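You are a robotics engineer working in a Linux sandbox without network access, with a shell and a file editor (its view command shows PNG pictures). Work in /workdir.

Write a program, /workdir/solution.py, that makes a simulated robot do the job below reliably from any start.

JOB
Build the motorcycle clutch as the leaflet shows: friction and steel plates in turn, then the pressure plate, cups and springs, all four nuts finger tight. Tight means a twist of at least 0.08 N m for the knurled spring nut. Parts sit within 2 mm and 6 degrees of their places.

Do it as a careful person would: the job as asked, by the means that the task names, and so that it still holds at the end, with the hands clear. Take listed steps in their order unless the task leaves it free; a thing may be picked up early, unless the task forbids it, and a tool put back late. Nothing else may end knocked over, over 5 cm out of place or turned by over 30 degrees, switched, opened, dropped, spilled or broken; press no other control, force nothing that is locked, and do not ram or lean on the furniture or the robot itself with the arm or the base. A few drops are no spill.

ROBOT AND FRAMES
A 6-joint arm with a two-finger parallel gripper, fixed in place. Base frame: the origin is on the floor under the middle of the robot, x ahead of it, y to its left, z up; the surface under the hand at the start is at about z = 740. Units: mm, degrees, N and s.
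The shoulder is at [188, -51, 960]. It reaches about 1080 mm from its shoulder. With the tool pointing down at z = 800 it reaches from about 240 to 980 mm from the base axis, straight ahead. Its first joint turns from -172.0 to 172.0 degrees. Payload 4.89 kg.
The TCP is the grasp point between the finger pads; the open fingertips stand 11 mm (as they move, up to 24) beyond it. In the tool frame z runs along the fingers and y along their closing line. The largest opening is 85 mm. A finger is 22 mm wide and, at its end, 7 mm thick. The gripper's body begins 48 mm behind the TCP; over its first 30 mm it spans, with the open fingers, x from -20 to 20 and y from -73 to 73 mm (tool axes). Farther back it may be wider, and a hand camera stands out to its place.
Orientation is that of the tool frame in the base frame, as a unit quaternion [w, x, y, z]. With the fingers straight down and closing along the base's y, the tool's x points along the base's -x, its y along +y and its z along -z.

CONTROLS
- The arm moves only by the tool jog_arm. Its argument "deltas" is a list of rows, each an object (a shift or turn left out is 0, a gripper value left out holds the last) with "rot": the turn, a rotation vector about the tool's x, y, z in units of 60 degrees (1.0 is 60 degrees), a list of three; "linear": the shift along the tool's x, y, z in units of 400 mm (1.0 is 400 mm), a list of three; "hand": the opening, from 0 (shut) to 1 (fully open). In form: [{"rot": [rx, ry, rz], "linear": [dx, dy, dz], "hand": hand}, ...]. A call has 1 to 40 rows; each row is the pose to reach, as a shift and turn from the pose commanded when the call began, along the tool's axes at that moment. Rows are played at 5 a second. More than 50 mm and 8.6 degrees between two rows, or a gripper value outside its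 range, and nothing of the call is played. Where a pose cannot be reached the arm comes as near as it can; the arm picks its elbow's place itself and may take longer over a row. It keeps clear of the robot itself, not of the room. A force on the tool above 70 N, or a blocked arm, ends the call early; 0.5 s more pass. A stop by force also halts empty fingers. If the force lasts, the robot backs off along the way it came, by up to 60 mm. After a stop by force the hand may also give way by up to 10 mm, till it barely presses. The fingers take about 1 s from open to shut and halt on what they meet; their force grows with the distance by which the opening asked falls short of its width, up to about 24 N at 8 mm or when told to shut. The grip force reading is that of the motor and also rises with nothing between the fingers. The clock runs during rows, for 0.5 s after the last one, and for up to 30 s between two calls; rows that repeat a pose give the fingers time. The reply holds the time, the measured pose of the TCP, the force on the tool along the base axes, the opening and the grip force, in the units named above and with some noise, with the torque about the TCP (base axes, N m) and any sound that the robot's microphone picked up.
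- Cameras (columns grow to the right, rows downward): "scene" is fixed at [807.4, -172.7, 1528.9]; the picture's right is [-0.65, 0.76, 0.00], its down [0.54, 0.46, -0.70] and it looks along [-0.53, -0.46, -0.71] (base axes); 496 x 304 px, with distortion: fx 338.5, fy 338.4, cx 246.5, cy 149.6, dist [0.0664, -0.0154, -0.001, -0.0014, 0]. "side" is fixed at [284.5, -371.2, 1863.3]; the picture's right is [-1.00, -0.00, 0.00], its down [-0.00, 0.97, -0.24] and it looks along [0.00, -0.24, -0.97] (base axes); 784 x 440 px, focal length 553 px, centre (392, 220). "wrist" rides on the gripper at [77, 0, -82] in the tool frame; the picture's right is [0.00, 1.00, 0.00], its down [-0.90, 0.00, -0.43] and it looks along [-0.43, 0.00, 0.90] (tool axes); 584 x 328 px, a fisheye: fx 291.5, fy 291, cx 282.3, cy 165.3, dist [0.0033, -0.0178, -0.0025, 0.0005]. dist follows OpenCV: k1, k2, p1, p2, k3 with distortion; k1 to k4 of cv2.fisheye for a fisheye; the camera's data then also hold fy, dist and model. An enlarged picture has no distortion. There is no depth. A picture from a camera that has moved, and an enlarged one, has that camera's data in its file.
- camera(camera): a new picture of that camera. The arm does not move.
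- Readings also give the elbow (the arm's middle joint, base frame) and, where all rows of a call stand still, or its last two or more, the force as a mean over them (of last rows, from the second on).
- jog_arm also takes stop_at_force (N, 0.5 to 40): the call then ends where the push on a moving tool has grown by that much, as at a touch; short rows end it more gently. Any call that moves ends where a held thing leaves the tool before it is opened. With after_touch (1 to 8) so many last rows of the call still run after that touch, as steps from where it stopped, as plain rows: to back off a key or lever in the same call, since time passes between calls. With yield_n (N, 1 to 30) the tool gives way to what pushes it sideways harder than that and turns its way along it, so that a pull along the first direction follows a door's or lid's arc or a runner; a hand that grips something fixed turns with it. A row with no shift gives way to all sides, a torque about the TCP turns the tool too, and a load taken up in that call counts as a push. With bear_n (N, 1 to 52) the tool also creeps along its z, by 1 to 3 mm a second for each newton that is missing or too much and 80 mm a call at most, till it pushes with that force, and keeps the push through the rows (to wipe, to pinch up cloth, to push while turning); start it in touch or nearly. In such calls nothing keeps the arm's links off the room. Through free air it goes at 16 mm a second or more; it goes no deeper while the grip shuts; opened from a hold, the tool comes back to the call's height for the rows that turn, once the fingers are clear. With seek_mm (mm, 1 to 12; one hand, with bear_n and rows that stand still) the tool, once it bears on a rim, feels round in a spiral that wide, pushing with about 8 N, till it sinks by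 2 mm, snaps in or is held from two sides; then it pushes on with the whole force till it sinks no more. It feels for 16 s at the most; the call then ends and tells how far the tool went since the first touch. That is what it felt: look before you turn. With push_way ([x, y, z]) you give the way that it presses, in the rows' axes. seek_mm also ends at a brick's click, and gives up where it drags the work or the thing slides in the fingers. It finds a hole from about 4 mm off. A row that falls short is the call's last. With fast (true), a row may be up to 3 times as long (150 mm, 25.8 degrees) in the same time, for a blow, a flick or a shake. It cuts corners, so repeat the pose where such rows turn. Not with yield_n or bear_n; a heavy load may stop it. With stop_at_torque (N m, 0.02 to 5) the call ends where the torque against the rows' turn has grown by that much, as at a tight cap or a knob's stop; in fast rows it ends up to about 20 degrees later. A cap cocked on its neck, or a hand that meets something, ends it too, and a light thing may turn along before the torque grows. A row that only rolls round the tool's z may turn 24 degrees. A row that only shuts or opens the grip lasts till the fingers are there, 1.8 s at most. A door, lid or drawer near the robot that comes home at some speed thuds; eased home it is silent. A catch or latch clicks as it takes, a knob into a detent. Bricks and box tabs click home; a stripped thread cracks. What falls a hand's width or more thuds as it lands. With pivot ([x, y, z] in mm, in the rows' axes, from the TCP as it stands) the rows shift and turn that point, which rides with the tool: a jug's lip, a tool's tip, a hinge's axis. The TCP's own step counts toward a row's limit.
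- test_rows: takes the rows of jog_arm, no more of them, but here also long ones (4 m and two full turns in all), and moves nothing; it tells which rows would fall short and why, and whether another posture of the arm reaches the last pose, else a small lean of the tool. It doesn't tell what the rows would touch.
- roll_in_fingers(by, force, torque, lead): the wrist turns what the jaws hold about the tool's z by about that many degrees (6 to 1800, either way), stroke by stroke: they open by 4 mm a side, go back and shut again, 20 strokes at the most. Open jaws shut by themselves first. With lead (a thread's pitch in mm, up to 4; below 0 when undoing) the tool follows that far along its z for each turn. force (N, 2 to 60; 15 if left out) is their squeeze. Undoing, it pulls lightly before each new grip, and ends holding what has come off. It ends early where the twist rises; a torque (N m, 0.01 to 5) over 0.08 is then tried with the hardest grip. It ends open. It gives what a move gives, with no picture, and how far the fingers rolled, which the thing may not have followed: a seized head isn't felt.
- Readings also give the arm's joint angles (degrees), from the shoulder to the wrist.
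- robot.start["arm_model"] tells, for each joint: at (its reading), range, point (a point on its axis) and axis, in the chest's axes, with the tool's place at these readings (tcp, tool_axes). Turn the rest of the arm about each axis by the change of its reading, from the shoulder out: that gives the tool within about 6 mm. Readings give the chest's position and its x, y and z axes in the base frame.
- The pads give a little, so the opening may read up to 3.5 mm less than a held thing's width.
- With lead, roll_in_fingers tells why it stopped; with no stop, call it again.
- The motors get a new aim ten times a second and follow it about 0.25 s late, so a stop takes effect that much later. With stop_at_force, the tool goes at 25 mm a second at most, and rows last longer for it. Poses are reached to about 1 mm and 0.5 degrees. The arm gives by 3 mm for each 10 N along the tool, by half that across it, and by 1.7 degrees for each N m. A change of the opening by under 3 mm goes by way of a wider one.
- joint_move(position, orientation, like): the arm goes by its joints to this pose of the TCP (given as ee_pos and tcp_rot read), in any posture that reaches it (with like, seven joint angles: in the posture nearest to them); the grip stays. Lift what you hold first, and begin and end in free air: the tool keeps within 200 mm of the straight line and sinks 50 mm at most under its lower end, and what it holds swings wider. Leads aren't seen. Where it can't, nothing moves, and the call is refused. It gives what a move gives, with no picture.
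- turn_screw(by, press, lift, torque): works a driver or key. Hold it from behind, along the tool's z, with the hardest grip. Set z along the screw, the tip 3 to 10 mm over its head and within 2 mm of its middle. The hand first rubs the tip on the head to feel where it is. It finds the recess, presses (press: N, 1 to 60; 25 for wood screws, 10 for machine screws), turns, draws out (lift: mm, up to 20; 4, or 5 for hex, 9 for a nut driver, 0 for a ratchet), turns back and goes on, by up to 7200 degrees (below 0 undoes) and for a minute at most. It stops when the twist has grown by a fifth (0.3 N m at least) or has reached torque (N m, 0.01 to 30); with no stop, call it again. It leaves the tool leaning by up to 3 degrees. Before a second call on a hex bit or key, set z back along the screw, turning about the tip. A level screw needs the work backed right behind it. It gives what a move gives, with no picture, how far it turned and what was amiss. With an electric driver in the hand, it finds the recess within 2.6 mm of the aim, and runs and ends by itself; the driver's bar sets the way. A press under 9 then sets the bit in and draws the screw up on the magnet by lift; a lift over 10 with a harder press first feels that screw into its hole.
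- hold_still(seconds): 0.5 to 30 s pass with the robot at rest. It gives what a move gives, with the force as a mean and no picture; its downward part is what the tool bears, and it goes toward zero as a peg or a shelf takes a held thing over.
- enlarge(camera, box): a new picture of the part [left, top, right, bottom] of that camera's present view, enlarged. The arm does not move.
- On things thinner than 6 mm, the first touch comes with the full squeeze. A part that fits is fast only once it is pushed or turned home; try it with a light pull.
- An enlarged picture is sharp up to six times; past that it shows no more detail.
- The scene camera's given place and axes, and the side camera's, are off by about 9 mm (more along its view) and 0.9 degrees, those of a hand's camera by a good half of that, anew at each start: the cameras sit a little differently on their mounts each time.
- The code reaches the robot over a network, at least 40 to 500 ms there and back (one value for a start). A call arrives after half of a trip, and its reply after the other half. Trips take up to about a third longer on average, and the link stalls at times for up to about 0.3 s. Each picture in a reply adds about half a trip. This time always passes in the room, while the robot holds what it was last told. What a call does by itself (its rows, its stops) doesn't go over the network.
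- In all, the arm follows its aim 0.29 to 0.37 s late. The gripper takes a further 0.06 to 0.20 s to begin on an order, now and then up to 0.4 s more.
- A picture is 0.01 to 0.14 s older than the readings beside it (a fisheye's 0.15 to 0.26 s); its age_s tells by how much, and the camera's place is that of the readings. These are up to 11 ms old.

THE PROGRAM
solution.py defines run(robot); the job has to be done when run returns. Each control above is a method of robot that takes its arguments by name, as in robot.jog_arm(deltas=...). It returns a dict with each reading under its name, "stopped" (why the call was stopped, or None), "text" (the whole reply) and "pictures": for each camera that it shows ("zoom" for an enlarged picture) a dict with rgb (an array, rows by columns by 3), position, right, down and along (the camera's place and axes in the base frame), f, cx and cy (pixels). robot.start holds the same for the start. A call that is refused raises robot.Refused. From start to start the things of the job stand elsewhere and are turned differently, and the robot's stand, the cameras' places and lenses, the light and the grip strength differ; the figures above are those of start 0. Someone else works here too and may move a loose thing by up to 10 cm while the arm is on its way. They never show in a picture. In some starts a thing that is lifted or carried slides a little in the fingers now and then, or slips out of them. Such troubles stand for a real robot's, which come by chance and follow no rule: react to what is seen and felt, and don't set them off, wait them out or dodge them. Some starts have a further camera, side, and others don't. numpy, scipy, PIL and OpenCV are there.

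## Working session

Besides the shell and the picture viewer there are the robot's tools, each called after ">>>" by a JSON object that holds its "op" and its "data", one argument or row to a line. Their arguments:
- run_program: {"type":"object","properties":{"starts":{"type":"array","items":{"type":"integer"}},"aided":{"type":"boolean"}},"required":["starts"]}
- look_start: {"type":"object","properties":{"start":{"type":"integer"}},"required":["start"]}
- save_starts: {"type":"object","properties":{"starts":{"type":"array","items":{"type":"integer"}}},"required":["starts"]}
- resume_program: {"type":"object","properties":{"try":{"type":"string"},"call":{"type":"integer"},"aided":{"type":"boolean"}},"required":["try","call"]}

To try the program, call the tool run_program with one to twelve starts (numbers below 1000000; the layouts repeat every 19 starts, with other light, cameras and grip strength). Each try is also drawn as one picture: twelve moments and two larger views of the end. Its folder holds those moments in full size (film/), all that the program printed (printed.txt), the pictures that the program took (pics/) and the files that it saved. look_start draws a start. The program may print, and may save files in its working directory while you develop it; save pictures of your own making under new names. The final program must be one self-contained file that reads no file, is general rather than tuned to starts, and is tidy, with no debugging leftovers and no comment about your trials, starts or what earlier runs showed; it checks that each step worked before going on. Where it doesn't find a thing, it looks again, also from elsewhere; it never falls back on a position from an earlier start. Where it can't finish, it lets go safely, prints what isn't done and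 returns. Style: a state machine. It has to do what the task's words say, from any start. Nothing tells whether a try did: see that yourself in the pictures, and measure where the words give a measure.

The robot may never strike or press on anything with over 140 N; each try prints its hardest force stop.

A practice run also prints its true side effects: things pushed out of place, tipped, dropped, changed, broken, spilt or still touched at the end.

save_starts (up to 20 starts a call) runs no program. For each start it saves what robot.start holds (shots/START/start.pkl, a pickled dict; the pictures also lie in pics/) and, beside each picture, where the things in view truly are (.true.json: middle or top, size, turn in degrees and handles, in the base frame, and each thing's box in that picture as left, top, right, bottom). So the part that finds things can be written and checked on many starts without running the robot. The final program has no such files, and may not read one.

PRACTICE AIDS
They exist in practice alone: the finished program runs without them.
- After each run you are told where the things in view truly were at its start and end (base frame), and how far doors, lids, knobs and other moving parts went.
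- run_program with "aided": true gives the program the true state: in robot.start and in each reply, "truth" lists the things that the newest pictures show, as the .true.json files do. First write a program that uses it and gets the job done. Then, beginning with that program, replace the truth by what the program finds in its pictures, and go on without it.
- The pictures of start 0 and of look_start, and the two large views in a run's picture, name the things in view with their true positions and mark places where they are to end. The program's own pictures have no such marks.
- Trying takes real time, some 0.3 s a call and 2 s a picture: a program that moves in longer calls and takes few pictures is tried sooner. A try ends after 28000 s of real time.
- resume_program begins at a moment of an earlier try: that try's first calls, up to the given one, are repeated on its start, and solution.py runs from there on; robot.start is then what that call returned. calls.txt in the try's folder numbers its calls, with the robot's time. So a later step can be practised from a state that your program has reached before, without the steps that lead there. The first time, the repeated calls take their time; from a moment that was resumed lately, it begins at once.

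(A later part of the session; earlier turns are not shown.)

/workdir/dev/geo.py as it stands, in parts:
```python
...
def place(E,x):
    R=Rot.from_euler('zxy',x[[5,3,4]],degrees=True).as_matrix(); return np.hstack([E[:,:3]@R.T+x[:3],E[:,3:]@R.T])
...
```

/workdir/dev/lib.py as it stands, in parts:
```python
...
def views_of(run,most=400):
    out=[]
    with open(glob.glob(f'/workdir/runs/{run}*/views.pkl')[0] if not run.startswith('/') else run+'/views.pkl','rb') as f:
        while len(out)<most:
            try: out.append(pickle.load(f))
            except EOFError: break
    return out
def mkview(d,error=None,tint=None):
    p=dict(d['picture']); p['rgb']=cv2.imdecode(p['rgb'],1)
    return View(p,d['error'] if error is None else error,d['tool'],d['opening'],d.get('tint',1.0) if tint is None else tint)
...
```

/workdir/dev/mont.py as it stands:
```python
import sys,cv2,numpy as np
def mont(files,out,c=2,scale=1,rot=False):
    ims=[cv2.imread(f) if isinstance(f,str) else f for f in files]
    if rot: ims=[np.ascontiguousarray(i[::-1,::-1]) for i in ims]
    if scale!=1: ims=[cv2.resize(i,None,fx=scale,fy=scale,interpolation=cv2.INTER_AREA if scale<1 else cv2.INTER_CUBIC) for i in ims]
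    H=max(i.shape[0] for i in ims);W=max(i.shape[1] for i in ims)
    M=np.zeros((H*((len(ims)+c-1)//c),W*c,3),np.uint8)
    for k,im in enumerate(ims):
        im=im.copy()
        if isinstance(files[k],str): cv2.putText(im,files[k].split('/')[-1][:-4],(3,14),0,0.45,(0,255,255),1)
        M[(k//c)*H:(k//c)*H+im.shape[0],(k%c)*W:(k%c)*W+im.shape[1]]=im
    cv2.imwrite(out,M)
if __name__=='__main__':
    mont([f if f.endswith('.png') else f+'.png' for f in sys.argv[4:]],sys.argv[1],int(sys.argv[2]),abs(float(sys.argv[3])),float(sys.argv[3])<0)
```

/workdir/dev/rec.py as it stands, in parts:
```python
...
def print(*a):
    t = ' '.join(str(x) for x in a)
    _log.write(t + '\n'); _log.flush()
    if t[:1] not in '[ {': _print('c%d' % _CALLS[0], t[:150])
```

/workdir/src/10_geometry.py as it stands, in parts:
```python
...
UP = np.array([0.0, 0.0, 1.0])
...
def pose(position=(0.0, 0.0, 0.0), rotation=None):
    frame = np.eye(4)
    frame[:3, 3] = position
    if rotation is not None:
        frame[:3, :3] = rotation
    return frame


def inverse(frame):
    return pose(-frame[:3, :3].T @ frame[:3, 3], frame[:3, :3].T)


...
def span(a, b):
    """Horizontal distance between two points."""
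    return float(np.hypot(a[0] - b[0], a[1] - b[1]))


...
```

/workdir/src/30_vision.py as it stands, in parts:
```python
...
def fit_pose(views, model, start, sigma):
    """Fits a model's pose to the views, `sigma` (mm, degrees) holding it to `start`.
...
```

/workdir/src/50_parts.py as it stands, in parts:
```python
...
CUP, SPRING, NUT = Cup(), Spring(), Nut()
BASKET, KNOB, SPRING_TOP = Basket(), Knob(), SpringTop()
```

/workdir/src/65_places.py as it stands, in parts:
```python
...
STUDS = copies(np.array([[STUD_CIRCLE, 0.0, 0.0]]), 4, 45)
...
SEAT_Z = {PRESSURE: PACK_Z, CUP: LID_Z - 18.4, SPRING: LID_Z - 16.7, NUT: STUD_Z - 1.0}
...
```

```bash
cd /workdir; cat src/55_finding.py src/60_bench.py
```

```text
# ---------------------------------------------------------------- finding parts

class Part:
    """A part's kind and pose, with the view that it was last seen in."""

    def __init__(self, kind, frame, view=None, score=0.0):
        self.kind, self.frame, self.view, self.score = kind, frame, view, score
        self.failures, self.last_seen, self.doubtful, self.cleared = 0, view, False, False

    @property
    def middle(self):
        return apply(self.frame, [0, 0, self.kind.height / 2])

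    @property
    def shell(self):
        return apply(self.frame, self.kind.shell)

    def underside(self):
        """The height of its lowest point."""
        return self.shell[:, 2].min() - self.kind.shell[:, 2].min()


class Outline:
    """A model whose edges are the same from everywhere."""

    def __init__(self, *edges):
        self.outline = np.vstack(edges)

    def edges(self, eye):
        return self.outline


RING = Outline(arc(63.2, 0.0, count=36), arc(50.8, 0.0, count=30))
DISC = Outline(arc(62.85, 0.0, count=48))
RAIL_Z, MAT_Z = 12.8, 3.5


def busy(view, points, size):
    """Per point, whether the view has as many edges there as a small part of that size shows."""
    pixels = int(size * view.pixels_per_mm(points.reshape(-1, 3).mean(0))) | 1
    return sample(cv2.blur(np.linalg.norm(view.edge_field(0.5), axis=2), (pixels, pixels)), view.project(points)) > 0.12


def candidates(view, model, stance, reach, blur, floor):
    """(support, pose) wherever the model's edges show, within `reach` on the level of `stance`."""
    step = max(0.4, 1.5 * blur / view.pixels_per_mm(stance[:3, 3]))
    ticks = np.arange(-reach, reach, step)
    x, y = np.meshgrid(ticks, ticks)
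    offsets = np.stack([x, y, 0 * x], -1)
    worth = view.sees(offsets + stance[:3, 3])
    if isinstance(model, Round):
        worth &= busy(view, offsets + apply(stance, [0, 0, model.height / 2]), 2 * model.radius)
    tiles = np.floor(x / 70) * 100 + np.floor(y / 70)
    score = np.zeros(x.shape, np.float32)
    for tile in np.unique(tiles[worth]):
        chosen = worth & (tiles == tile)
        middle = offsets[chosen].mean(0)
        score[chosen] = sweep(view, model, shifted(stance, middle), offsets[chosen] - middle, blur)
    return [(support, shifted(stance, offsets[row, column]))
            for support, row, column in peaks(score, floor, 10 / step)]


def best_turn(view, model, frame, angles):
    turned = [frame @ pose(rotation=rot_z(angle)) for angle in angles]
    return max(turned, key=lambda trial: sweep(view, model, trial, np.zeros((1, 3)), 1.5)[0])


def locate_basket(view, guess):
    """The basket's pose near a rough guess, or None. Its square foot tells the studs' quarter."""
    foot = around([line((BASE_HALF, side * 45, BASE_Z), (BASE_HALF, side * 72, BASE_Z), 16) for side in (-1, 1)], 4)
    seen = []
    for yaw in range(0, 90, 3):
        stance = pose(guess[:3, 3], rot_z(yaw))
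        seen += candidates(view, Outline(facing_edges(view, BASKET, stance), foot), stance, 90, 2.0, 0.1)
    if seen:
        basket, agreement = fit_pose([view], BASKET, max(seen, key=lambda entry: entry[0])[1], [4, 4, 8, 0.8, 0.8, 2])
        return basket if agreement > 0.55 else None


def confirm(view, kind, frame, sigma):
    """The part, if its fitted edges and its colour bear it out. A plate seen edge on is just a line."""
    if kind.colour(view, frame) < 0.25:
        return None
    frame, agreement = fit_pose([view], kind, frame, sigma)
    sight = apply(inverse(frame), view.origin)
    if not isinstance(kind, Round) and sight[2] < 0.4 * np.linalg.norm(sight):
        return None
    colour = kind.colour(view, frame)
    support = sweep(view, kind, frame, np.zeros((1, 3)))[0]
    score = support * agreement * colour
    return Part(kind, frame, view, score) if agreement > 0.45 and colour > 0.4 and score > 0.15 else None


def same_place(a, b):
    return isinstance(a.kind, Round) == isinstance(b.kind, Round) and span(a.middle, b.middle) < 13


def distinct(parts):
    """The best of the parts that claim the same place."""
    kept = []
    for part in sorted(filter(None, parts), key=lambda part: -part.score):
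        if not any(same_place(part, other) for other in kept):
            kept.append(part)
    return kept


def is_wood(redness, yellowness, light):
    return (redness + yellowness > 0.2) & (redness < 0.25)


def is_mat(redness, yellowness, light):
    return (redness < -0.04) & (abs(yellowness) < 0.1)


def find_plates(view, spot, reach, allowed, heights=(5.0, 15.0)):
    """Friction, steel and pressure plates that lie about level within `reach` of a spot on the bench."""
    found = []
    for model, kinds, lift, floor in ((RING, (FRICTION, STEEL), 0.0, 0.13), (DISC, (PRESSURE,), 4.0, 0.13)):
        seen = sorted((entry for height in heights
                       for entry in candidates(view, model, pose(spot + (height + lift) * UP), reach, 2.0, floor)),
                      key=lambda entry: -entry[0])
        for (_, frame), kind in itertools.product(seen[:24], kinds):
            frame = shifted(frame, -kind.outline[0, 2] * UP)
            if (allowed(frame[:3, 3]) and kind.colour(view, frame) > 0.3
                    and not any(part and span(part.middle, frame[:3, 3]) < 16 for part in found)):
                frame = best_turn(view, kind, frame, np.arange(0, kind.period, 2.5))
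                found.append(confirm(view, kind, frame, [2.5, 2.5, 6, 4, 4, 1.5]))
    return distinct(found)


def find_small(view, spot, reach, allowed):
    """Cups, springs and nuts that stand upright within `reach` of a spot."""
    found = []
    for kind in (CUP, SPRING, NUT):
        for _, frame in candidates(view, kind, pose(spot), reach, 1.2, 0.22):
            if allowed(frame[:3, 3]):
                if is_mat(*view.hues(apply(frame, arc(kind.radius + 5, 0)[:, :3]))).mean() > 0.5:
                    way = view.origin - frame[:3, 3]
                    frame = shifted(frame, way * MAT_Z / way[2])
                found.append(confirm(view, kind, frame, [1, 1, 0.4, 0.3, 0.3, 0.1]))
    return distinct(found)


def find_fallen_plates(view, spot, reach, allowed, kind):
    """Plates of one kind at any height and slant that a fall may leave them in."""
    tilts = [np.zeros(3)] + [tilt * heading(yaw) for tilt, count in ((17, 8), (32, 12))
                             for yaw in np.arange(count) * 360 / count]
    stances = [pose(spot + height * UP, turn(tilt)) for tilt in tilts for height in (12, 28, 44, 58, 72)
               if height > 55 * np.sin(np.radians(np.linalg.norm(tilt)))]
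    model, sigma = DISC if kind is PRESSURE else RING, [3, 3, 7, 7, 7, 2]
    seen = [entry for stance in stances for entry in candidates(view, model, stance, reach, 2.5, 0.13)]
    found = []
    for _, frame in sorted(seen, key=lambda entry: -entry[0])[:150]:
        if len(found) < 25 and allowed(frame[:3, 3]) and kind.colour(view, frame) > 0.3:
            frame = search_pose(view, model, frame, sigma) @ pose(-kind.outline[0, 2] * UP)
            found.append(confirm(view, kind, best_turn(view, kind, frame, np.arange(0, kind.period, 2.5)), sigma))
    return distinct(found)


def find_caught(view, kind, seat, rim):
    """A plate that hangs in the basket between its seat and the rim, or a nut that stands on its stud."""
    if kind is NUT:
        return confirm(view, kind, shifted(seat, -2 * UP), kind.seat_sigma)
    if not isinstance(kind, Plate):
        return None
    starts = [shifted(seat, (rim - seat[2, 3]) * UP)]
    for share, yaw in itertools.product((0.2, 0.45), range(0, 360, 45)):
        rise = share * (rim - seat[2, 3])
        starts.append(nudged(seat, np.r_[rise * UP, np.degrees(rise / 60) * heading(yaw)]))
    found = distinct(confirm(view, kind, start, [1, 1, 3, 3, 3, 2]) for start in starts)
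    return found[0] if found else None


def colour_votes(views, middle, half, step, test):
    """A chart of how many more views show a colour there than do not; and the chart's grid."""
    charts = [Chart(view, middle, half, step) for view in views]
    return sum(chart.seen * np.where(test(*hues(chart.rgb)), 1.0, -1.0) for chart in charts), charts[0]


def ridges(views, grid, half_width):
    """Per column of a grid of points on a mat: how clearly it runs along a light ridge."""
    total = count = 0
    for view in views:
        pixels = view.project(grid)
        rgb = sample(view.rgb, pixels)
        light, seen = np.log(rgb.mean(2) + 10), is_mat(*hues(rgb)) * sample(view.free, pixels, cv2.BORDER_CONSTANT)
        ridge = light - np.maximum(np.roll(light, half_width, 1), np.roll(light, -half_width, 1))
        total, count = total + (np.clip(ridge, -0.05, 0.05) * seen).sum(0), count + seen.sum(0)
    return cv2.GaussianBlur((total / (count + 20))[None].astype(np.float32), (0, 0), half_width / 4)


def find_rails(views, bench):
    """Points on top of the rails that run from end to end of the mats."""
    votes, chart = colour_votes(views, bench @ pose(MAT_Z * UP), 600, 2.0, is_mat)
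    mats = cv2.morphologyEx((votes > 0).astype(np.uint8), cv2.MORPH_OPEN, np.ones((3, 3)))
    mats = cv2.morphologyEx(mats, cv2.MORPH_CLOSE, np.ones((13, 13)))
    points = [np.zeros((0, 3))]
    for left, top, width, height, area in cv2.connectedComponentsWithStats(mats)[2][1:]:
        if area * chart.step ** 2 < 25000:
            continue
        xs, ys = chart.x[0, left:left + width], chart.y[top:top + height, 0]
        x, y = np.meshgrid(np.arange(xs[0] + 12, xs[-1] - 12, 0.5) - xs.mean(), ys[2:-2] - ys.mean())
        grids = [apply(bench @ pose([xs.mean(), ys.mean(), RAIL_Z], rot_z(yaw)), np.stack([x, y, 0 * x], -1))
                 for yaw in np.arange(-5, 5.1, 0.5)]
        grid, ridge = max(((grid, ridges(views, grid, 8)) for grid in grids), key=lambda entry: entry[1].max())
        points += [grid[:, np.clip(column + side, 0, x.shape[1] - 1)]
                   for _, _, column in peaks(ridge, 0.01, 50) for side in (-6, 0, 6)]
    return np.vstack(points)


def find_leaflet(views, bench):
    """The middle of the leaflet's foot, with y pointing away from it, and its half width."""
    middle, half, step = bench @ pose([0, -170, 0]), 480, 3.0
    votes, chart = colour_votes(views, middle, half, step, is_wood)
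    wood = np.sign(votes).astype(np.float32)
    x, y = chart.grid(180)
    best = (0.7, None)
    for yaw in np.arange(-24, 24.1, 1.5):
        c, s, _ = heading(yaw)
        along, ahead = x * c + y * s, y * c - x * s
        bands = [(abs(along) < 150) & (ahead * side > 0) & (ahead * side < 24) for side in (1, -1)]
        score = correlate(wood, bands[0] / bands[0].sum() - bands[1] / bands[1].sum())
        score *= (abs(chart.x) < 250) & (abs(chart.y) < 90)
        at = np.unravel_index(score.argmax(), score.shape)
        if score[at] > best[0]:
            best = (score[at], pose([chart.x[at], chart.y[at], 0], rot_z(yaw)))
    if best[1] is None:
        return None
    ticks = np.arange(-330, 331, step)
    band = apply(best[1], np.stack(np.broadcast_arrays(ticks, -np.arange(6, 30, step)[:, None], 0), -1))
    bare = ticks[sample(wood, band[..., :2] / step + chart.count).mean(0) > 0.7]
    left, right = bare[bare < -100].max(initial=-330), bare[bare > 100].min(initial=330)
    return middle @ best[1] @ pose([(left + right) / 2, 0, 0]), (right - left) / 2


# ---------------------------------------------------------------- the bench and what is in the way

LEAFLET_SLOPE, LEAFLET_HEIGHT = 62.0, 280.0
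PLAIN, MAY_HIDE, ALIKE = 0, 1, 2


def basket_shell():
    ticks = np.linspace(-BASE_HALF, BASE_HALF, 51)
    base = np.array([(x, y, BASE_Z) for x in ticks for y in ticks if np.hypot(x, y) > GEAR_R - 2])
    bolts = copies(ring_points(0, 7, BASE_Z + 6) + [88, 0, 0], 4, 45)
    studs = copies(tube_points(3.0, WALL_Z, STUD_Z) + [STUD_CIRCLE, 0, 0], 4, 45)
    return np.vstack([base, bolts, studs, tube_points(GEAR_R, 15, GEAR_Z, 4.0), ring_points(72, GEAR_R, GEAR_Z, 3.0),
                      tube_points(WALL_OUT, 34, WALL_Z, 5.0), ring_points(WALL_IN, WALL_OUT, WALL_Z),
                      ring_points(HUB_IN, SPLINE_R, HUB_Z, 3.3)])


class Bench:
    """What is known of the bench. Its frame is the basket's, with y toward the robot."""

    def __init__(self, basket):
        self.shell = basket_shell()
        self.corners = box_corners(hand_boxes(MAX_OPENING, 0))
        self.loose, self.seated, self.gone, self.vacated, self.barren = [], [], [], [], []
        self.rails = np.zeros((0, 3))
        self.place_basket(basket)

    def place_basket(self, basket):
        facing = bearing(basket[:3, 3]) + 90
        self.frame = pose(basket[:3, 3], rot_z(facing + wrap(yaw_of(basket) - facing, 90)))
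        self.z = self.frame[2, 3]
        self.leaflet, self.leaflet_half = self.frame @ pose([0, -120, 0]), 420.0

    def at(self, x, y, z=0.0):
        return apply(self.frame, [x, y, z])

    def leaflet_gap(self, points):
        x, y, z = np.moveaxis(apply(inverse(self.leaflet), points), -1, 0)
        c, s, _ = heading(LEAFLET_SLOPE)
        return np.max([y * s + z * c, abs(x) - self.leaflet_half, z - LEAFLET_HEIGHT], 0)

    def open_at(self, point):
        """Whether a loose part can stand at this point of the bench."""
        return span(point, self.frame[:3, 3]) > GEAR_R and self.leaflet_gap([point[0], point[1], self.z]) > 0

    def untried(self, point):
        """Whether no close look at this point has been in vain."""
        return all(np.linalg.norm(point - other) > 10 for other in self.barren)

    def off_seat(self, point):
        """Whether a plate with its middle here is out of the pack."""
        return span(point, self.frame[:3, 3]) > 4 and self.leaflet_gap(point) > 0

    def room(self, frames, load=()):
        """Per tool pose, how far the hand and its load stay above all that may stand on the bench."""
        points = placed(frames, np.vstack([self.corners, np.reshape(load, (-1, 3))]))
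        distance = np.linalg.norm(points[..., :2] - self.frame[:2, 3], axis=-1)
        highest = max([part.middle[2] + part.kind.radius * np.sin(np.radians(tilt_of(part.frame)))
                       for part in self.loose], default=0.0)
        ceiling = np.maximum(self.z + np.clip(160 - 0.6 * distance, 50, 96), highest + 22)
        return np.minimum(points[..., 2] - ceiling, self.leaflet_gap(points) - 12).min(1)

    def raised(self, frame, load=()):
        """The tool pose, lifted till it is free to travel."""
        lifted = np.array([shifted(frame, rise * UP) for rise in range(0, 160, 3)])
        room = self.room(lifted, load)
        return lifted[np.argmax(np.minimum(room, 0.5))]

    def obstacles(self, near, reach, without=None):
        parts = [part for part in self.loose + self.seated if part is not without]
        points = np.vstack([apply(self.frame, self.shell), self.rails] + [part.shell for part in parts])
        distance = np.linalg.norm(points[:, :2] - near[:2], axis=1)
        return points[distance < reach + np.maximum(0, points[:, 2] - near[2])]

    def gap(self, frame, boxes, points):
        """The least distance between the hand and these points or the leaflet."""
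        local = apply(inverse(frame), points)
        local[:, 1] = abs(local[:, 1])
        least = self.leaflet_gap(apply(frame, box_corners(boxes))).min() - 4
        for low, high in boxes:
            beyond = np.maximum(low - local, local - high)
            close = beyond[beyond.max(1) < 8]
            if len(close):
                least = min(least, np.where(close.max(1) > 0, np.linalg.norm(np.maximum(close, 0), axis=1),
                                            close.max(1)).min())
        return min(least, 8.0)

    def hides(self, eye, points):
        """The share of the points that the basket hides from the eye."""
        rays = points[:, None] + (eye - points)[:, None] * np.linspace(0.01, 0.4, 30)[:, None]
        return float(self.within_clutch(rays, WALL_Z).any(1).mean())

    def within_clutch(self, points, top, skin=0.0):
        """Which points lie inside the gear, or inside the basket below that height."""
        x, y, z = np.moveaxis(apply(inverse(self.frame), points), -1, 0)
        r, z = np.hypot(x, y) + skin, z + skin
        return (r < WALL_OUT) & (z < top) | (r < GEAR_R) & (z < GEAR_Z)

    def scenery(self, sought):
        """The known things as convex bodies, from back to front, each marked for a search for that part."""
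        metal = ALIKE if sought.kind is CUP else MAY_HIDE
        bodies = [(tube_points(9, BASE_Z, BASE_Z + 7, 4) + 88 * heading(yaw), metal) for yaw in range(45, 360, 90)]
        bodies += [(tube_points(GEAR_R + 2, 13, GEAR_Z + 1, 15), metal), (tube_points(WALL_OUT + 2, 25, WALL_Z + 1, 15), metal)]
        if any(part.kind is PRESSURE for part in self.seated):
            bodies += [(ring_points(61, 61, LID_Z, 8), PLAIN), (tube_points(11.5, LID_Z, LID_Z + 12, 4), metal)]
            bodies += [(points + stud, metal) for stud in STUDS for points in (ring_points(12, 12, LID_Z, 4), tube_points(3.6, LID_Z, STUD_Z, 4))]
        bodies = [(apply(self.frame, points), mark) for points, mark in bodies]
        for part in sorted(self.loose + self.seated, key=lambda part: part.kind is sought.kind):
            if part is not sought and isinstance(part.kind, Round):
                for hull in part.kind.hulls:
                    points = apply(part.frame, hull * [1.08, 1.08, 1])
                    if part in self.seated:
                        points[:, 2] = np.maximum(points[:, 2], self.z + LID_Z)
                    bodies.append((points, ALIKE if part.kind is sought.kind else MAY_HIDE))
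        return bodies

    def note(self, view, found, spot, reach):
        """Takes in what a view shows, and forgets what it shows to be gone."""
        for part in list(self.loose):
            again = next((new for new in found if same_place(new, part)), None)
            if self.is_fallen(part):
                found = [new for new in found if new is not again]
            elif again is not None:
                if self.clarity(again) > 0.7 * self.clarity(part) or again.kind is not part.kind and again.score > part.score:
                    part.kind, part.frame, part.view, part.score = again.kind, again.frame, view, again.score
                part.last_seen = view
                found.remove(again)
            elif (span(part.middle, spot) < reach and view.sees(part.shell[::25]).all()
                  and self.hides(view.origin, part.shell[::25]) < 0.2 and not self.covering(part)
                  and sweep(view, part.kind, part.frame, np.zeros((1, 3)), 2.0)[0] < 0.1):
                self.forget(part)
        knobs = [part for part in self.loose + found if part.kind is PRESSURE]
        self.loose = [part for part in self.loose + found if not isinstance(part.kind, Round)
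                      or all(span(part.middle, knob.middle) > 16 for knob in knobs)]

    def is_fallen(self, part):
        """Whether it is a small part that is not known to stand upright on the bench."""
        return isinstance(part.kind, Round) and (part.doubtful or tilt_of(part.frame) > 3
                                                 or part.frame[2, 3] > self.z + MAT_Z + 1.5)

    def forget(self, part):
        self.loose.remove(part)
        if not part.doubtful:
            self.gone.append(part)

    def has_room_for(self, part):
        """Whether a plate can be where it seems: not inside the basket, nor where another one is."""
        inside = self.within_clutch(part.shell, FLOOR_Z, 3.0)
        return inside.mean() < 0.03 and not any(same_place(part, other) and abs(part.middle[2] - other.middle[2]) < 12
                                                for other in self.loose)

    @staticmethod
    def clarity(part):
        return part.score * part.view.pixels_per_mm(part.middle) if part.view else 0.0

    def covering(self, part):
        """The loose parts that lie on this one."""
        if isinstance(part.kind, Round):
            return []
        own = part.shell
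        return [other for other in self.loose if other is not part
                and span(other.middle, part.middle) < other.kind.radius + part.kind.radius
                and self.lies_on(other, own)]

    @staticmethod
    def lies_on(other, points):
        theirs = other.shell
        distance, nearest = cKDTree(points[:, :2]).query(theirs[:, :2], distance_upper_bound=2.0)
        over = np.isfinite(distance)
        return over.sum() > 2 and np.median(theirs[over, 2] - points[nearest[over], 2]) > 0.5
```

```bash
cd /workdir; cat src/62_fallen.py src/63_grips.py; cat dev/t51.py dev/t52.py; ls runs | tail -30
```

```text
# ---------------------------------------------------------------- cups, springs and nuts in any stance

class Stencil(Chart):
    """A level chart: above 0 where a part's colour shows and nothing known explains it, below 0 where it does not."""

    def __init__(self, view, bench, sought, half, step):
        super().__init__(view, pose(sought.middle), half, step)
        self.kind, self.eye = sought.kind, view.origin
        self.canvas = np.full(self.x.shape, PLAIN, np.uint8)
        for points, mark in bench.scenery(sought):
            self.paint(self.pixels(points), mark)
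        self.points = apply(self.frame, np.stack([self.x, self.y, 0 * self.x], -1))
        blind = ~self.seen | (bench.leaflet_gap(self.points) < 2)
        grey = np.maximum(CUP.stands_out(*hues(self.rgb)) * (self.canvas == PLAIN), blind) > 0.5
        floor = cv2.morphologyEx(self.closed(grey, 3.0), cv2.MORPH_OPEN, np.ones((int(36 / step) | 1,) * 2))
        known = (floor == 0) & ~blind & (self.canvas != ALIKE)
        shown = self.closed(self.kind.stands_out(*hues(self.rgb)) * known, 1.5)
        if self.kind is NUT:
            light = self.rgb[..., 1]
            glare = np.maximum((light > 250) * cv2.dilate(shown, self.disc(4.0)), (light > 220) & grey & known)
            shown = self.closed(np.maximum(shown, glare), 4.0)
        shown = cv2.morphologyEx(shown, cv2.MORPH_OPEN, self.disc(1.0))
        self.values = (shown - 0.6 * (1 - shown) * (self.canvas == PLAIN)) * known

    def disc(self, radius):
        return (np.hypot(*self.grid(radius)) <= radius).astype(np.uint8)

    def closed(self, image, radius):
        return cv2.morphologyEx(image.astype(np.float32), cv2.MORPH_CLOSE, self.disc(radius))

    def pixels(self, points):
        ray, eye = points - self.eye, self.eye - self.frame[:3, 3]
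        return (eye[:2] - ray[..., :2] * eye[2] / np.minimum(ray[..., 2:], -20)) / self.step + self.count

    def paint(self, pixels, mark):
        cv2.fillConvexPoly(self.canvas, cv2.convexHull((16 * pixels).astype(np.int32)), mark, shift=4)

    def blobs(self):
        """Per pixel, the mean over a spot as large as the part."""
        spot = self.disc(self.kind.radius)
        return correlate(self.values, spot / spot.sum())

    def overlap(self, frames):
        """Per pose, the sum over the part's silhouette, as a share of its usual size."""
        sums = []
        for outlines in zip(*(self.pixels(placed(frames, hull)) for hull in self.kind.hulls)):
            self.canvas[:] = 0
            for outline in outlines:
                self.paint(outline, 1)
            sums.append(self.values[self.canvas > 0].sum())
        return np.array(sums) * self.step ** 2 / (2 * self.kind.radius * self.kind.height)


def upright_at(kind, middle):
    return pose(middle - kind.height / 2 * UP)


def lowest(kind, frame):
    return apply(frame, np.vstack(kind.hulls))[:, 2].min()


def grounded(kind, frame, floor):
    return shifted(frame, (floor - lowest(kind, frame)) * UP)


def nearest_stance(kind, frame):
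    """The nearest pose, about the same middle, in which a small part rests on a level: standing or lying."""
    tilt = min((0.0, 82.0 if kind is CUP else 90.0, 180.0), key=lambda stance: abs(stance - tilt_of(frame)))
    rotation = turn((0.0 if kind.flips and tilt == 180 else tilt) * heading(bearing(frame[:3, 2]) + 90))
    return pose(apply(frame, kind.height / 2 * UP), rotation) @ upright_at(kind, np.zeros(3))


def find_strays(view, bench, kind, spot, reach):
    """Where the view shows something of that kind's colour and size that is not yet known, clearest first."""
    stencil = Stencil(view, bench, Part(kind, pose(spot)), reach, 1.0)
    places = []
    for _, row, column in peaks(cv2.GaussianBlur(stencil.blobs(), (0, 0), 4), 0.12, 12):
        if not busy(view, stencil.points[row, column][None], 2 * kind.radius)[0]:
            continue
        ray = stencil.points[row, column] - view.origin
        high, low = (view.origin + ray * (bench.z + height + 10 - view.origin[2]) / ray[2] for height in (LID_Z, 0))
        places.append(high if span(high, bench.at(0, 0)) < WALL_OUT else low)
    return places


def find_middle(views, bench, sought):
    """The point near the part's supposed place at which all the views show a blob of its colour."""
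    ticks = np.arange(-26, 27, 2.0)
    points = np.stack(np.meshgrid(ticks, ticks, np.arange(6, 100, 2.0)), -1).reshape(len(ticks) ** 2, -1, 3)
    points += [*sought.middle[:2], bench.z]
    stencils = [Stencil(view, bench, sought, 70, 1.0) for view in views]
    score = np.mean([sample(stencil.blobs(), stencil.pixels(points), cv2.BORDER_CONSTANT) for stencil in stencils], 0)
    score -= 0.004 * np.linalg.norm(points - sought.middle, axis=-1) + bench.within_clutch(points, LID_Z)
    return points.reshape(-1, 3)[np.argmax(score)]


def find_stance(views, bench, part):
    """Moves a small part to the pose that best fits its silhouette and edges in these views.

    Returns how well they bear it out.
    """
    kind, middle = part.kind, find_middle(views, bench, part)
    supposed_axis = UP if kind.flips else part.frame[:3, 2]
    standing = find_small(views[0], np.r_[middle[:2], bench.z], 25, bench.open_at)
    guesses = [pose(other.middle, other.frame[:3, :3]) for other in [part] + standing if other.kind is kind]
    part.frame, foot = upright_at(kind, middle), upright_at(kind, np.zeros(3))
    stencils = [Stencil(view, bench, part, 28, 0.5) for view in views]

    def silhouette(frame, steps, _=0.0):
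        frames = np.array([frame @ foot] * len(steps))
        frames[:, :3, :3] = turn(steps[:, 3:]) @ frame[:3, :3]
        frames[:, :3, 3] = frame[:3, 3] + steps[:, :3] + frames[:, :3, :3] @ foot[:3, 3]
        return np.mean([stencil.overlap(frames) for stencil in stencils], 0)

    def edges(frame, steps, scatter=0.5):
        steps = np.hstack([steps[:, :3] + np.cross(np.radians(steps[:, 3:]), frame[:3, :3] @ foot[:3, 3]), steps[:, 3:]])
        return np.mean([edge_support(view, kind, frame @ foot, steps, scatter) for view in views], 0)

    def both(frame, steps, scatter=0.5):
        return silhouette(frame, steps) + (0 if kind is SPRING else 2 * edges(frame, steps, scatter))

    def ranked(support, frames):
        return sorted(frames, key=lambda frame: -support(frame, np.zeros((1, 6)))[0])

    starts = [pose(middle, turn(tilt * heading(yaw))) for tilt, yaws in kind.stances for yaw in yaws]
    rough = ranked(silhouette, [narrow(silhouette, start, [2.5] * 3 + [12] * 3, 4, 40) for start in starts])
    guesses += ranked(both, rough[:12])[:5]
    fine = ranked(both, [narrow(both, guess, [1.5] * 3 + [6] * 3, 6, 80) for guess in guesses])
    best = narrow(both, fine[0], [0.7] * 3 + [3] * 3, 5, 150)
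    reverse = kind.ends_alike and best[:3, 2] @ supposed_axis < 0
    part.frame = best @ pose(rotation=turn([180 * reverse, 0, 0])) @ foot
    print('   stance', kind.name, desc(inverse(bench.frame) @ part.frame), 'low %.1f' % (lowest(kind, part.frame) - bench.z))  # DEV
    stance = nearest_stance(kind, part.frame)
    if abs(tilt_of(stance) - tilt_of(part.frame)) < 7:
        part.frame = stance
    if lowest(kind, part.frame) < bench.z + 1.7:
        part.frame = grounded(kind, part.frame, bench.z)
    return silhouette(best, np.zeros((1, 6)))[0], edges(best, np.zeros((1, 6)))[0]


# ---------------------------------------------------------------- grips

LEANS = (0, 10, -10, 20, -20, 28, -28, 35, -35, 40, -40, 45, -45, 50, -50, 55, -55)
LEANING = np.array([pose(rotation=tool_down(0, lean)) for lean in LEANS])
RELEASE_SLACK = 4.0


def pinch(lean, sink, width, aside=0.0):
    """The tool's pose in a contact frame, with the fingers' lowest corner `sink` below the contact."""
    rotation, sign, angle = tool_down(0, lean), 1 if lean >= 0 else -1, np.radians(abs(lean))
    low = -sink * np.tan(angle)
    high = min(sink / max(np.tan(angle), 1e-6), 2 * FINGER_HALF / np.cos(angle) + low)
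    corner = [sign * (low + high) / 2 + aside, 0, -sink]
    return pose(corner - rotation @ [-sign * FINGER_HALF, 0, tip_length(width)], rotation)


class Grip:
    """A way to hold a part: the tool's pose in the part's frame and the opening to come with.

    Only a square grip serves for putting the part in. A low one is taken with the fingertips on the bench.
    """

    def __init__(self, tool, width, square, low=False):
        self.tool, self.width, self.opening = tool, width, width
        self.square, self.low = square, low


@functools.lru_cache
def hand_depths(width):
    """Per lean, how far the opened hand reaches below the TCP."""
    return -placed(LEANING, box_corners(hand_boxes(width + 2 * RELEASE_SLACK, width)))[..., 2].min(1)


def ways_to_rest(kind, held, width):
    """Per lean of the tool: the cost of putting a small part down so, and its pose over the origin.

    The more grips it then still takes to put it in, the dearer.
    """
    frames = LEANING @ held
    bottoms = placed(frames, np.vstack(kind.hulls))[..., 2].min(1)
    drops = np.maximum(0, hand_depths(width) + bottoms + 1.2)
    tilts = np.degrees(np.arccos(np.clip(abs(frames[:, 2, 2]) if kind.flips else frames[:, 2, 2], -1, 1)))
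    costs = np.interp(tilts, *zip(*kind.rest_costs)) + np.square(LEANS) / 60 + 4 * drops ** 2
    frames[:, :2, 3] = -frames[:, :2, 2] * kind.height / 2
    frames[:, 2, 3] += drops - bottoms
    return costs, frames


def holds_on(part):
    """(cost, level contact frame, width) for a small part in any stance: across its axis or end to end."""
    kind, axis, tilt = part.kind, part.frame[:3, 2], tilt_of(part.frame)
    for yaw in (bearing(axis) if tilt > 3 else 0) + np.arange(0, 360, kind.period):
        askew = np.degrees(np.arcsin(min(1, abs(heading(yaw + 90) @ axis))))
        if askew < 16:
            for height, width in kind.holds(tilt):
                yield 4 * askew * (tilt > 3), pose(apply(part.frame, height * UP), rot_z(yaw)), width
        elif askew > 76:
            yield 40, pose(part.middle, rot_z(yaw)), kind.height


def grips_on(part):
    """All grips on the part, each with a cost."""
    kind, small, upright = part.kind, isinstance(part.kind, Round), tilt_of(part.frame) < 3
    holds = ([(cost, inverse(part.frame) @ contact, width) for cost, contact, width in holds_on(part)] if small
             else [(0, contact, kind.width) for contact in kind.contacts()])
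    asides = (0, 4, -4, 7, -7) if small else (0,)
    for lean, (rank, sink), aside in itertools.product(LEANS, enumerate(kind.sinks), asides):
        square, low = not lean and not aside and (upright or not small), not small and sink < 3 and sink < kind.height / 2
        if lean and (aside or low) or square and small and rank:
            continue
        cost = 12 * rank + 150 * low + (0 if square else 70 + abs(lean) / 3 + lean ** 2 / 60 + 3 * abs(aside))
        sink += kind.lean_sink * min(1, abs(lean) / 28)
        pinches = {width: pinch(lean, sink, width, aside) for width in {hold[2] for hold in holds}}
        for extra, contact, width in holds:
            grip = Grip(contact @ pinches[width], width, square, low)
            if small and not upright:
                extra += ways_to_rest(kind, inverse(grip.tool), width)[0].min()
            yield cost + extra, grip


def hand_gap(bench, frame, boxes, points):
    """The hand's least gap to the points, at this pose and on its way down to it."""
    return min(bench.gap(shifted(frame, rise * UP), boxes, points) for rise in (0, 12, 30))


def plan_grip(bench, part, tool, serves=lambda grip: True, dearest=1500.0):
    """The cheapest grip that the arm reaches, that touches nothing else and that `serves`.

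    After failures on this part, chance has a say, so that other grips get their turn.
    """
    costs, grips = zip(*grips_on(part))
    frames = np.array([part.frame @ grip.tool for grip in grips])
    reach = np.minimum(reach_margin(frames), reach_margin(pose(45 * UP) @ frames))
    costs = np.where((reach < -1) | (frames[:, 2, 2] > -0.55) | (np.array(costs) > dearest), np.inf, costs)
    costs += 2 * np.maximum(0, 6 - reach) + 0.5 * travel_cost(arm_coordinates(frames), arm_coordinates(tool))
    costs += np.random.default_rng(part.failures).uniform(0, 30 * max(0, part.failures - 1), len(costs))
    floor = bench.z + (MAT_Z if part.underside() > bench.z + 2 else 0)
    points = bench.obstacles(part.middle, 130 + part.kind.radius, part)
    best = (np.inf, None)
    for k in np.argsort(costs):
        grip, frame = grips[k], frames[k]
        if costs[k] >= best[0]:
            break
        for slack in (2.5, 4.0, 6.0):
            boxes = hand_boxes(grip.width + 2 * slack, grip.width)
            if apply(frame, box_corners(boxes))[:, 2].min() < floor + (-2.0 if grip.low else 0.3):
                break
            gap = hand_gap(bench, shifted(frame, 1.5 * grip.low * UP), boxes, points)
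            cost = costs[k] + 1.5 * (6 - slack) ** 2 + 2 * max(0, 5 - gap) ** 2
            if gap < 0.8:
                break
            if cost < best[0] and (best[1] is grip or serves(grip)):
                grip.opening = grip.width + 2 * slack
                best = (cost, grip)
    return best[1]


def plan_drag(bench, part):
    """Where the shut fingers can press on a hemmed-in part, and the way along which they draw it into the open."""
    shell, boxes, shares = part.shell, hand_boxes(0, 0), np.linspace(0, 1, 5)
    crest = shell[shell[:, 2] > shell[:, 2].max() - 1.5]
    points = bench.obstacles(part.middle, 150 + part.kind.radius, part)
    walls = cKDTree(points[points[:, 2] > shell[:, 2].min() + 2.5])

    def freedom(way):
        paths = (shell + share * way for share in shares)
        return sum(min(25, walls.query(path)[0].min(), bench.leaflet_gap(path).min()) for path in paths)

    length = 17 + part.kind.radius / 3
    ways = sorted((length * heading(yaw) for yaw in range(0, 360, 15)), key=freedom, reverse=True)
    for way, back, yaw in itertools.product(ways[part.failures % 2:8:2], (8, 4, 0), range(0, 360, 15)):
        front = crest[np.argmax(crest @ way)] + tip_length(0) * UP
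        frames = [pose(front + (share - back / length) * way, tool_down(yaw)) for share in shares]
        if reach_margin(frames).min() > 3 and all(hand_gap(bench, frame, boxes, points) > 1.5 for frame in frames):
            return frames[0], way
    raise Trouble(f'the {part.kind.name} cannot be got at')
from lib import *
import os
from multiprocessing import Pool
RIM=Outline(arc(12.95,20.1,count=48))
def one(run):
    D=[d for d in views_of(run) if d['tag']=='check']
    if not D or len(D[-1]['state']['seated'])<19: return None
    Bf=D[-1]['state']['bench']['frame']; out={}
    for d in D:
        n=len(d['state']['seated'])
        if n<7: continue
        v=mkview(d); lid,a=fit_pose([v],PRESSURE,Bf@pose(PACK_Z*UP),[1,1,0.2,0.2,0.2,2])
        r={'lid':apply(inverse(Bf),lid[:3,3])[:2],'yaw':yaw_of(inverse(Bf)@lid)}
        for k,s in enumerate(STUDS):
            seat=Bf@pose(s+SEAT_Z[CUP]*UP)
            has=[p for p in d['state']['seated']+[dict(d['state']['part'],frame=d['state']['job']['place'])] if p['kind']=='cup' and span(p['frame'][:3,3],seat[:3,3])<10]
            if has:
                f,a=fit_pose([v],RIM,seat,[1,1,0.05,0.05,0.05,0.05]); r[k]=(inverse(seat)@f)[:2,3]
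        out[n]=r
    return run,out
if __name__=='__main__':
    runs=[os.path.basename(p) for p in sorted(glob.glob('/workdir/runs/02[7-9]*')+glob.glob('/workdir/runs/03*'))]
    R=[x for x in Pool(2).map(one,runs) if x]
    pickle.dump(R,open('t51.pkl','wb'))
    for run,o in R:
        print(run,'lid',o[7]['lid'].round(1),o[11]['lid'].round(1),o[15]['lid'].round(1),o[19]['lid'].round(1),'y%.1f %.1f'%(o[7]['yaw'],o[19]['yaw']),'cups',*[np.array([np.hypot(*o[n][k]) for k in range(4)]).round(1) for n in (11,15,19)])
from lib import *
import os
from multiprocessing import Pool
RIM=Outline(arc(12.95,20.1,count=48))
def one(run):
    D=[d for d in views_of(run) if d['tag']=='check' and len(d['state']['seated']) in (15,16)]
    if not D: return None
    d=D[0]; Bf=d['state']['bench']['frame']; v=mkview(d); out=[]
    im=bgr(v).copy()
    for k,s in enumerate(STUDS):
        seat=Bf@pose(s+SEAT_Z[CUP]*UP)
        f,a=fit_pose([v],RIM,seat,[1,1,0.05,0.05,0.05,0.05]); c=(inverse(seat)@f)[:2,3]
        draw(v,moved(f,RIM.outline),im)
        seat=Bf@pose(s+SEAT_Z[SPRING]*UP)
        f,a=fit_pose([v],SPRING_TOP,seat,[1,1,0.5,0.05,0.05,0.05]); p=(inverse(seat)@f)[:2,3]
        draw(v,moved(f,facing_edges(v,SPRING_TOP,f)),im,(255,0,255))
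        out.append(np.r_[c,p,a])
    return run,np.array(out),im
if __name__=='__main__':
    runs=[os.path.basename(p) for p in sorted(glob.glob('/workdir/runs/02[7-9]*')+glob.glob('/workdir/runs/03*'))]
    R=[x for x in Pool(2).map(one,runs) if x]
    A=np.vstack([r[1] for r in R]); n=lambda x:np.hypot(x[:,0],x[:,1])
    for name,x in (('cup',n(A[:,:2])),('spring',n(A[:,2:4])),('diff',n(A[:,2:4]-A[:,:2]))): print(name,np.percentile(x,[10,50,75,90,97,100]))
    for run,o,im in R:
        if n(o[:,2:4]).max()>1.25 or n(o[:,:2]).max()>1.1 or '58' in run: print(run,[(x[:2].round(1).tolist(),x[2:4].round(1).tolist()) for x in o])
    tile([label(im,run) for run,o,im in R if run[-2:] in('58','42') and run[:3]!='027'],'/workdir/v/a.png',2,1.4)
027_start47
027_start48
028_start41
028_start49
028_start50
028_start51
028_start52
028_start53
028_start54
028_start55
029_start56
029_start57
029_start58
029_start59
029_start60
029_start61
029_start62
029_start63
029_start64
029_start65
029_start66
029_start67
036_start1011
036_start1015
036_start1024
036_start1042
036_start1054
036_start1080
036_start1090
036_start1093
```

```bash
cd /workdir/dev; time python3 t52.py; cat lib.py; ls ../runs/029_start58; nproc
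```

```text
cup [0.21 0.57 0.74 0.88 1.04 1.51]
spring [0.26 0.64 0.86 1.08 1.27 1.59]
diff [0.15 0.37 0.52 0.76 1.19 1.34]
029_start58 [([0.1, 0.1], [-1.2, 0.1]), ([0.2, -0.3], [0.8, -0.6]), ([-1.0, -0.5], [-1.3, -0.5]), ([-0.1, -0.3], [-0.5, -1.5])]
029_start61 [([-0.1, -0.0], [-0.3, -0.2]), ([-0.6, -0.1], [-0.7, -0.2]), ([-0.7, -0.1], [-0.9, -0.2]), ([-1.4, 0.3], [-1.1, 0.6])]
036_start1042 [([-1.5, 0.3], [-1.4, -0.2]), ([-1.4, -0.0], [-1.1, 0.1]), ([-0.0, 0.5], [0.2, 0.6]), ([-1.0, 0.3], [-1.0, 0.8])]
import glob,sys,json,pickle
sys.path.insert(0,'/workdir/dev')
for f in sorted(glob.glob('/workdir/src/[0-9]*.py')): exec(compile(open(f).read(),f,'exec'))
from mont import mont
np.set_printoptions(precision=2,suppress=True,linewidth=220)
def truth(i):
    T={}
    for c in ['scene','wrist','side']:
        for v in json.load(open(f'/workdir/shots/{i}/pics/000_{c}.true.json')).values():
            if isinstance(v,list):
                for x in v: T[(x['name'],tuple(x['centre']))]=x
    return list(T.values())
def true_basket(i):
    f=[x for x in truth(i) if x['name']=='friction plate'][0]; return np.array(f['centre'])+rot_z(f['yaw']+180)@[-190,-163,-15]
def load(p): return pickle.load(open(p,'rb'))
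def qpose(p,q): return pose(p,Rotation.from_quat([q[1],q[2],q[3],q[0]]).as_matrix())
def draw(view,edges,img=None,col=(0,255,255),k=1):
    if img is None: img=cv2.resize(np.ascontiguousarray(view.picture['rgb'][:,:,::-1]),None,fx=k,fy=k,interpolation=cv2.INTER_CUBIC)
    for p in view.project(edges[:,:3]):
        if np.all(np.isfinite(p)) and abs(p).max()<5000: cv2.circle(img,tuple(int(round(x*16)) for x in (p+0.5)*k-0.5),12,col,-1,cv2.LINE_AA,4)
    return img
def tile(imgs,out,cols,scale=1.0):
    h=max(i.shape[0] for i in imgs); w=max(i.shape[1] for i in imgs); rows=(len(imgs)+cols-1)//cols
    M=np.zeros((rows*h,cols*w,3),np.uint8)
    for n,i in enumerate(imgs): M[n//cols*h:n//cols*h+i.shape[0],n%cols*w:n%cols*w+i.shape[1]]=i if i.ndim==3 else i[...,None]
    cv2.imwrite(out,cv2.resize(M,None,fx=scale,fy=scale,interpolation=cv2.INTER_AREA))
def label(img,t,y=14):
    cv2.putText(img,str(t),(3,y),cv2.FONT_HERSHEY_SIMPLEX,0.5,(0,0,0),3); cv2.putText(img,str(t),(3,y),cv2.FONT_HERSHEY_SIMPLEX,0.5,(0,255,255),1); return img
def desc(f): return '(%.1f %.1f %.1f y%.1f t%.1f)'%(*f[:3,3],yaw_of(f),tilt_of(f))
def views_of(run,most=400):
    out=[]
    with open(glob.glob(f'/workdir/runs/{run}*/views.pkl')[0] if not run.startswith('/') else run+'/views.pkl','rb') as f:
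        while len(out)<most:
            try: out.append(pickle.load(f))
            except EOFError: break
    return out
def mkview(d,error=None,tint=None):
    p=dict(d['picture']); p['rgb']=cv2.imdecode(p['rgb'],1)
    return View(p,d['error'] if error is None else error,d['tool'],d['opening'],d.get('tint',1.0) if tint is None else tint)
def bgr(v): return np.ascontiguousarray(v.picture['rgb'][:,:,::-1])
def states_of(run):
    out=[]
    with open(glob.glob(f'/workdir/runs/{run}*/states.pkl')[0],'rb') as f:
        while True:
            try: out.append(pickle.load(f))
            except EOFError: return out
def trace_of(run):
    import re
    T={}
    for l in open(glob.glob(f'/workdir/runs/{run}*/trace.txt')[0]):
        m=re.search(r'ee_pos=(\[.*?\])',l)
        if m: T[int(l.split()[0])]=np.array(eval(m.group(1)))
    return T
KK={k.name:k for k in (FRICTION,STEEL,PRESSURE,CUP,SPRING,NUT)}
calls.txt
film
film.png
lens.ok
log.txt
pics
printed.txt
solution.py
states.pkl
trace.txt
views.pkl
2
real	0m8.652s
user	0m13.303s
sys	0m1.795s
```

```bash
cd /workdir/dev; cat > t53.py <<'E'
from lib import *
import os
from multiprocessing import Pool
def one(run):
    D=[d for d in views_of(run) if d['tag']=='check' and len(d['state']['seated']) in (12,13,14,15,16)]
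    out=[]
    last=[d for d in D if len(d['state']['seated'])==16]
    if not last: return None
    vl=mkview(last[0])
    for d in D:
        if d['state']['part']['kind']!='spring': continue
        Bf=d['state']['bench']['frame']; v=mkview(d); place=d['state']['job']['place']
        seat=min((Bf@pose(s+SEAT_Z[SPRING]*UP) for s in STUDS),key=lambda s:span(s[:3,3],place[:3,3]))
        f,a=fit_pose([v],SPRING_TOP,place,SPRING.seat_sigma)
        g,b=fit_pose([v],SPRING_TOP,seat,[1,1,0.5,0.05,0.05,0.05])
        out.append(np.r_[(inverse(seat)@f)[:3,3],(inverse(seat)@g)[:3,3],a,b])
    return run,np.array(out)
if __name__=='__main__':
    runs=[os.path.basename(p) for p in sorted(glob.glob('/workdir/runs/02[7-9]*')+glob.glob('/workdir/runs/03*'))]
    R=[x for x in Pool(2).map(one,runs) if x]
    A=np.vstack([r[1] for r in R]); n=lambda x:np.hypot(x[:,0],x[:,1])
    P=[10,50,75,90,97,100]
    print(np.percentile(n(A[:,:2]),P),np.percentile(n(A[:,3:5]),P),np.percentile(n(A[:,3:5]-A[:,:2]),P),np.percentile(A[:,2],[0,10,50,90,100]))
E
python3 t53.py; cat ed.py
```

```text
[0.14 0.49 0.64 0.84 0.99 1.11] [0.19 0.56 0.81 1.   1.19 1.43] [0.07 0.25 0.4  0.59 0.89 1.16] [-2.26 -0.96  0.56  2.36  5.02]
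def sub(path, *pairs):
    path='/workdir/src/'+path+'.py' if '/' not in path else path
    s=open(path).read()
    for a,b in pairs:
        assert s.count(a)==1,(path,a,s.count(a))
        s=s.replace(a,b)
    open(path,'w').write(s)
```

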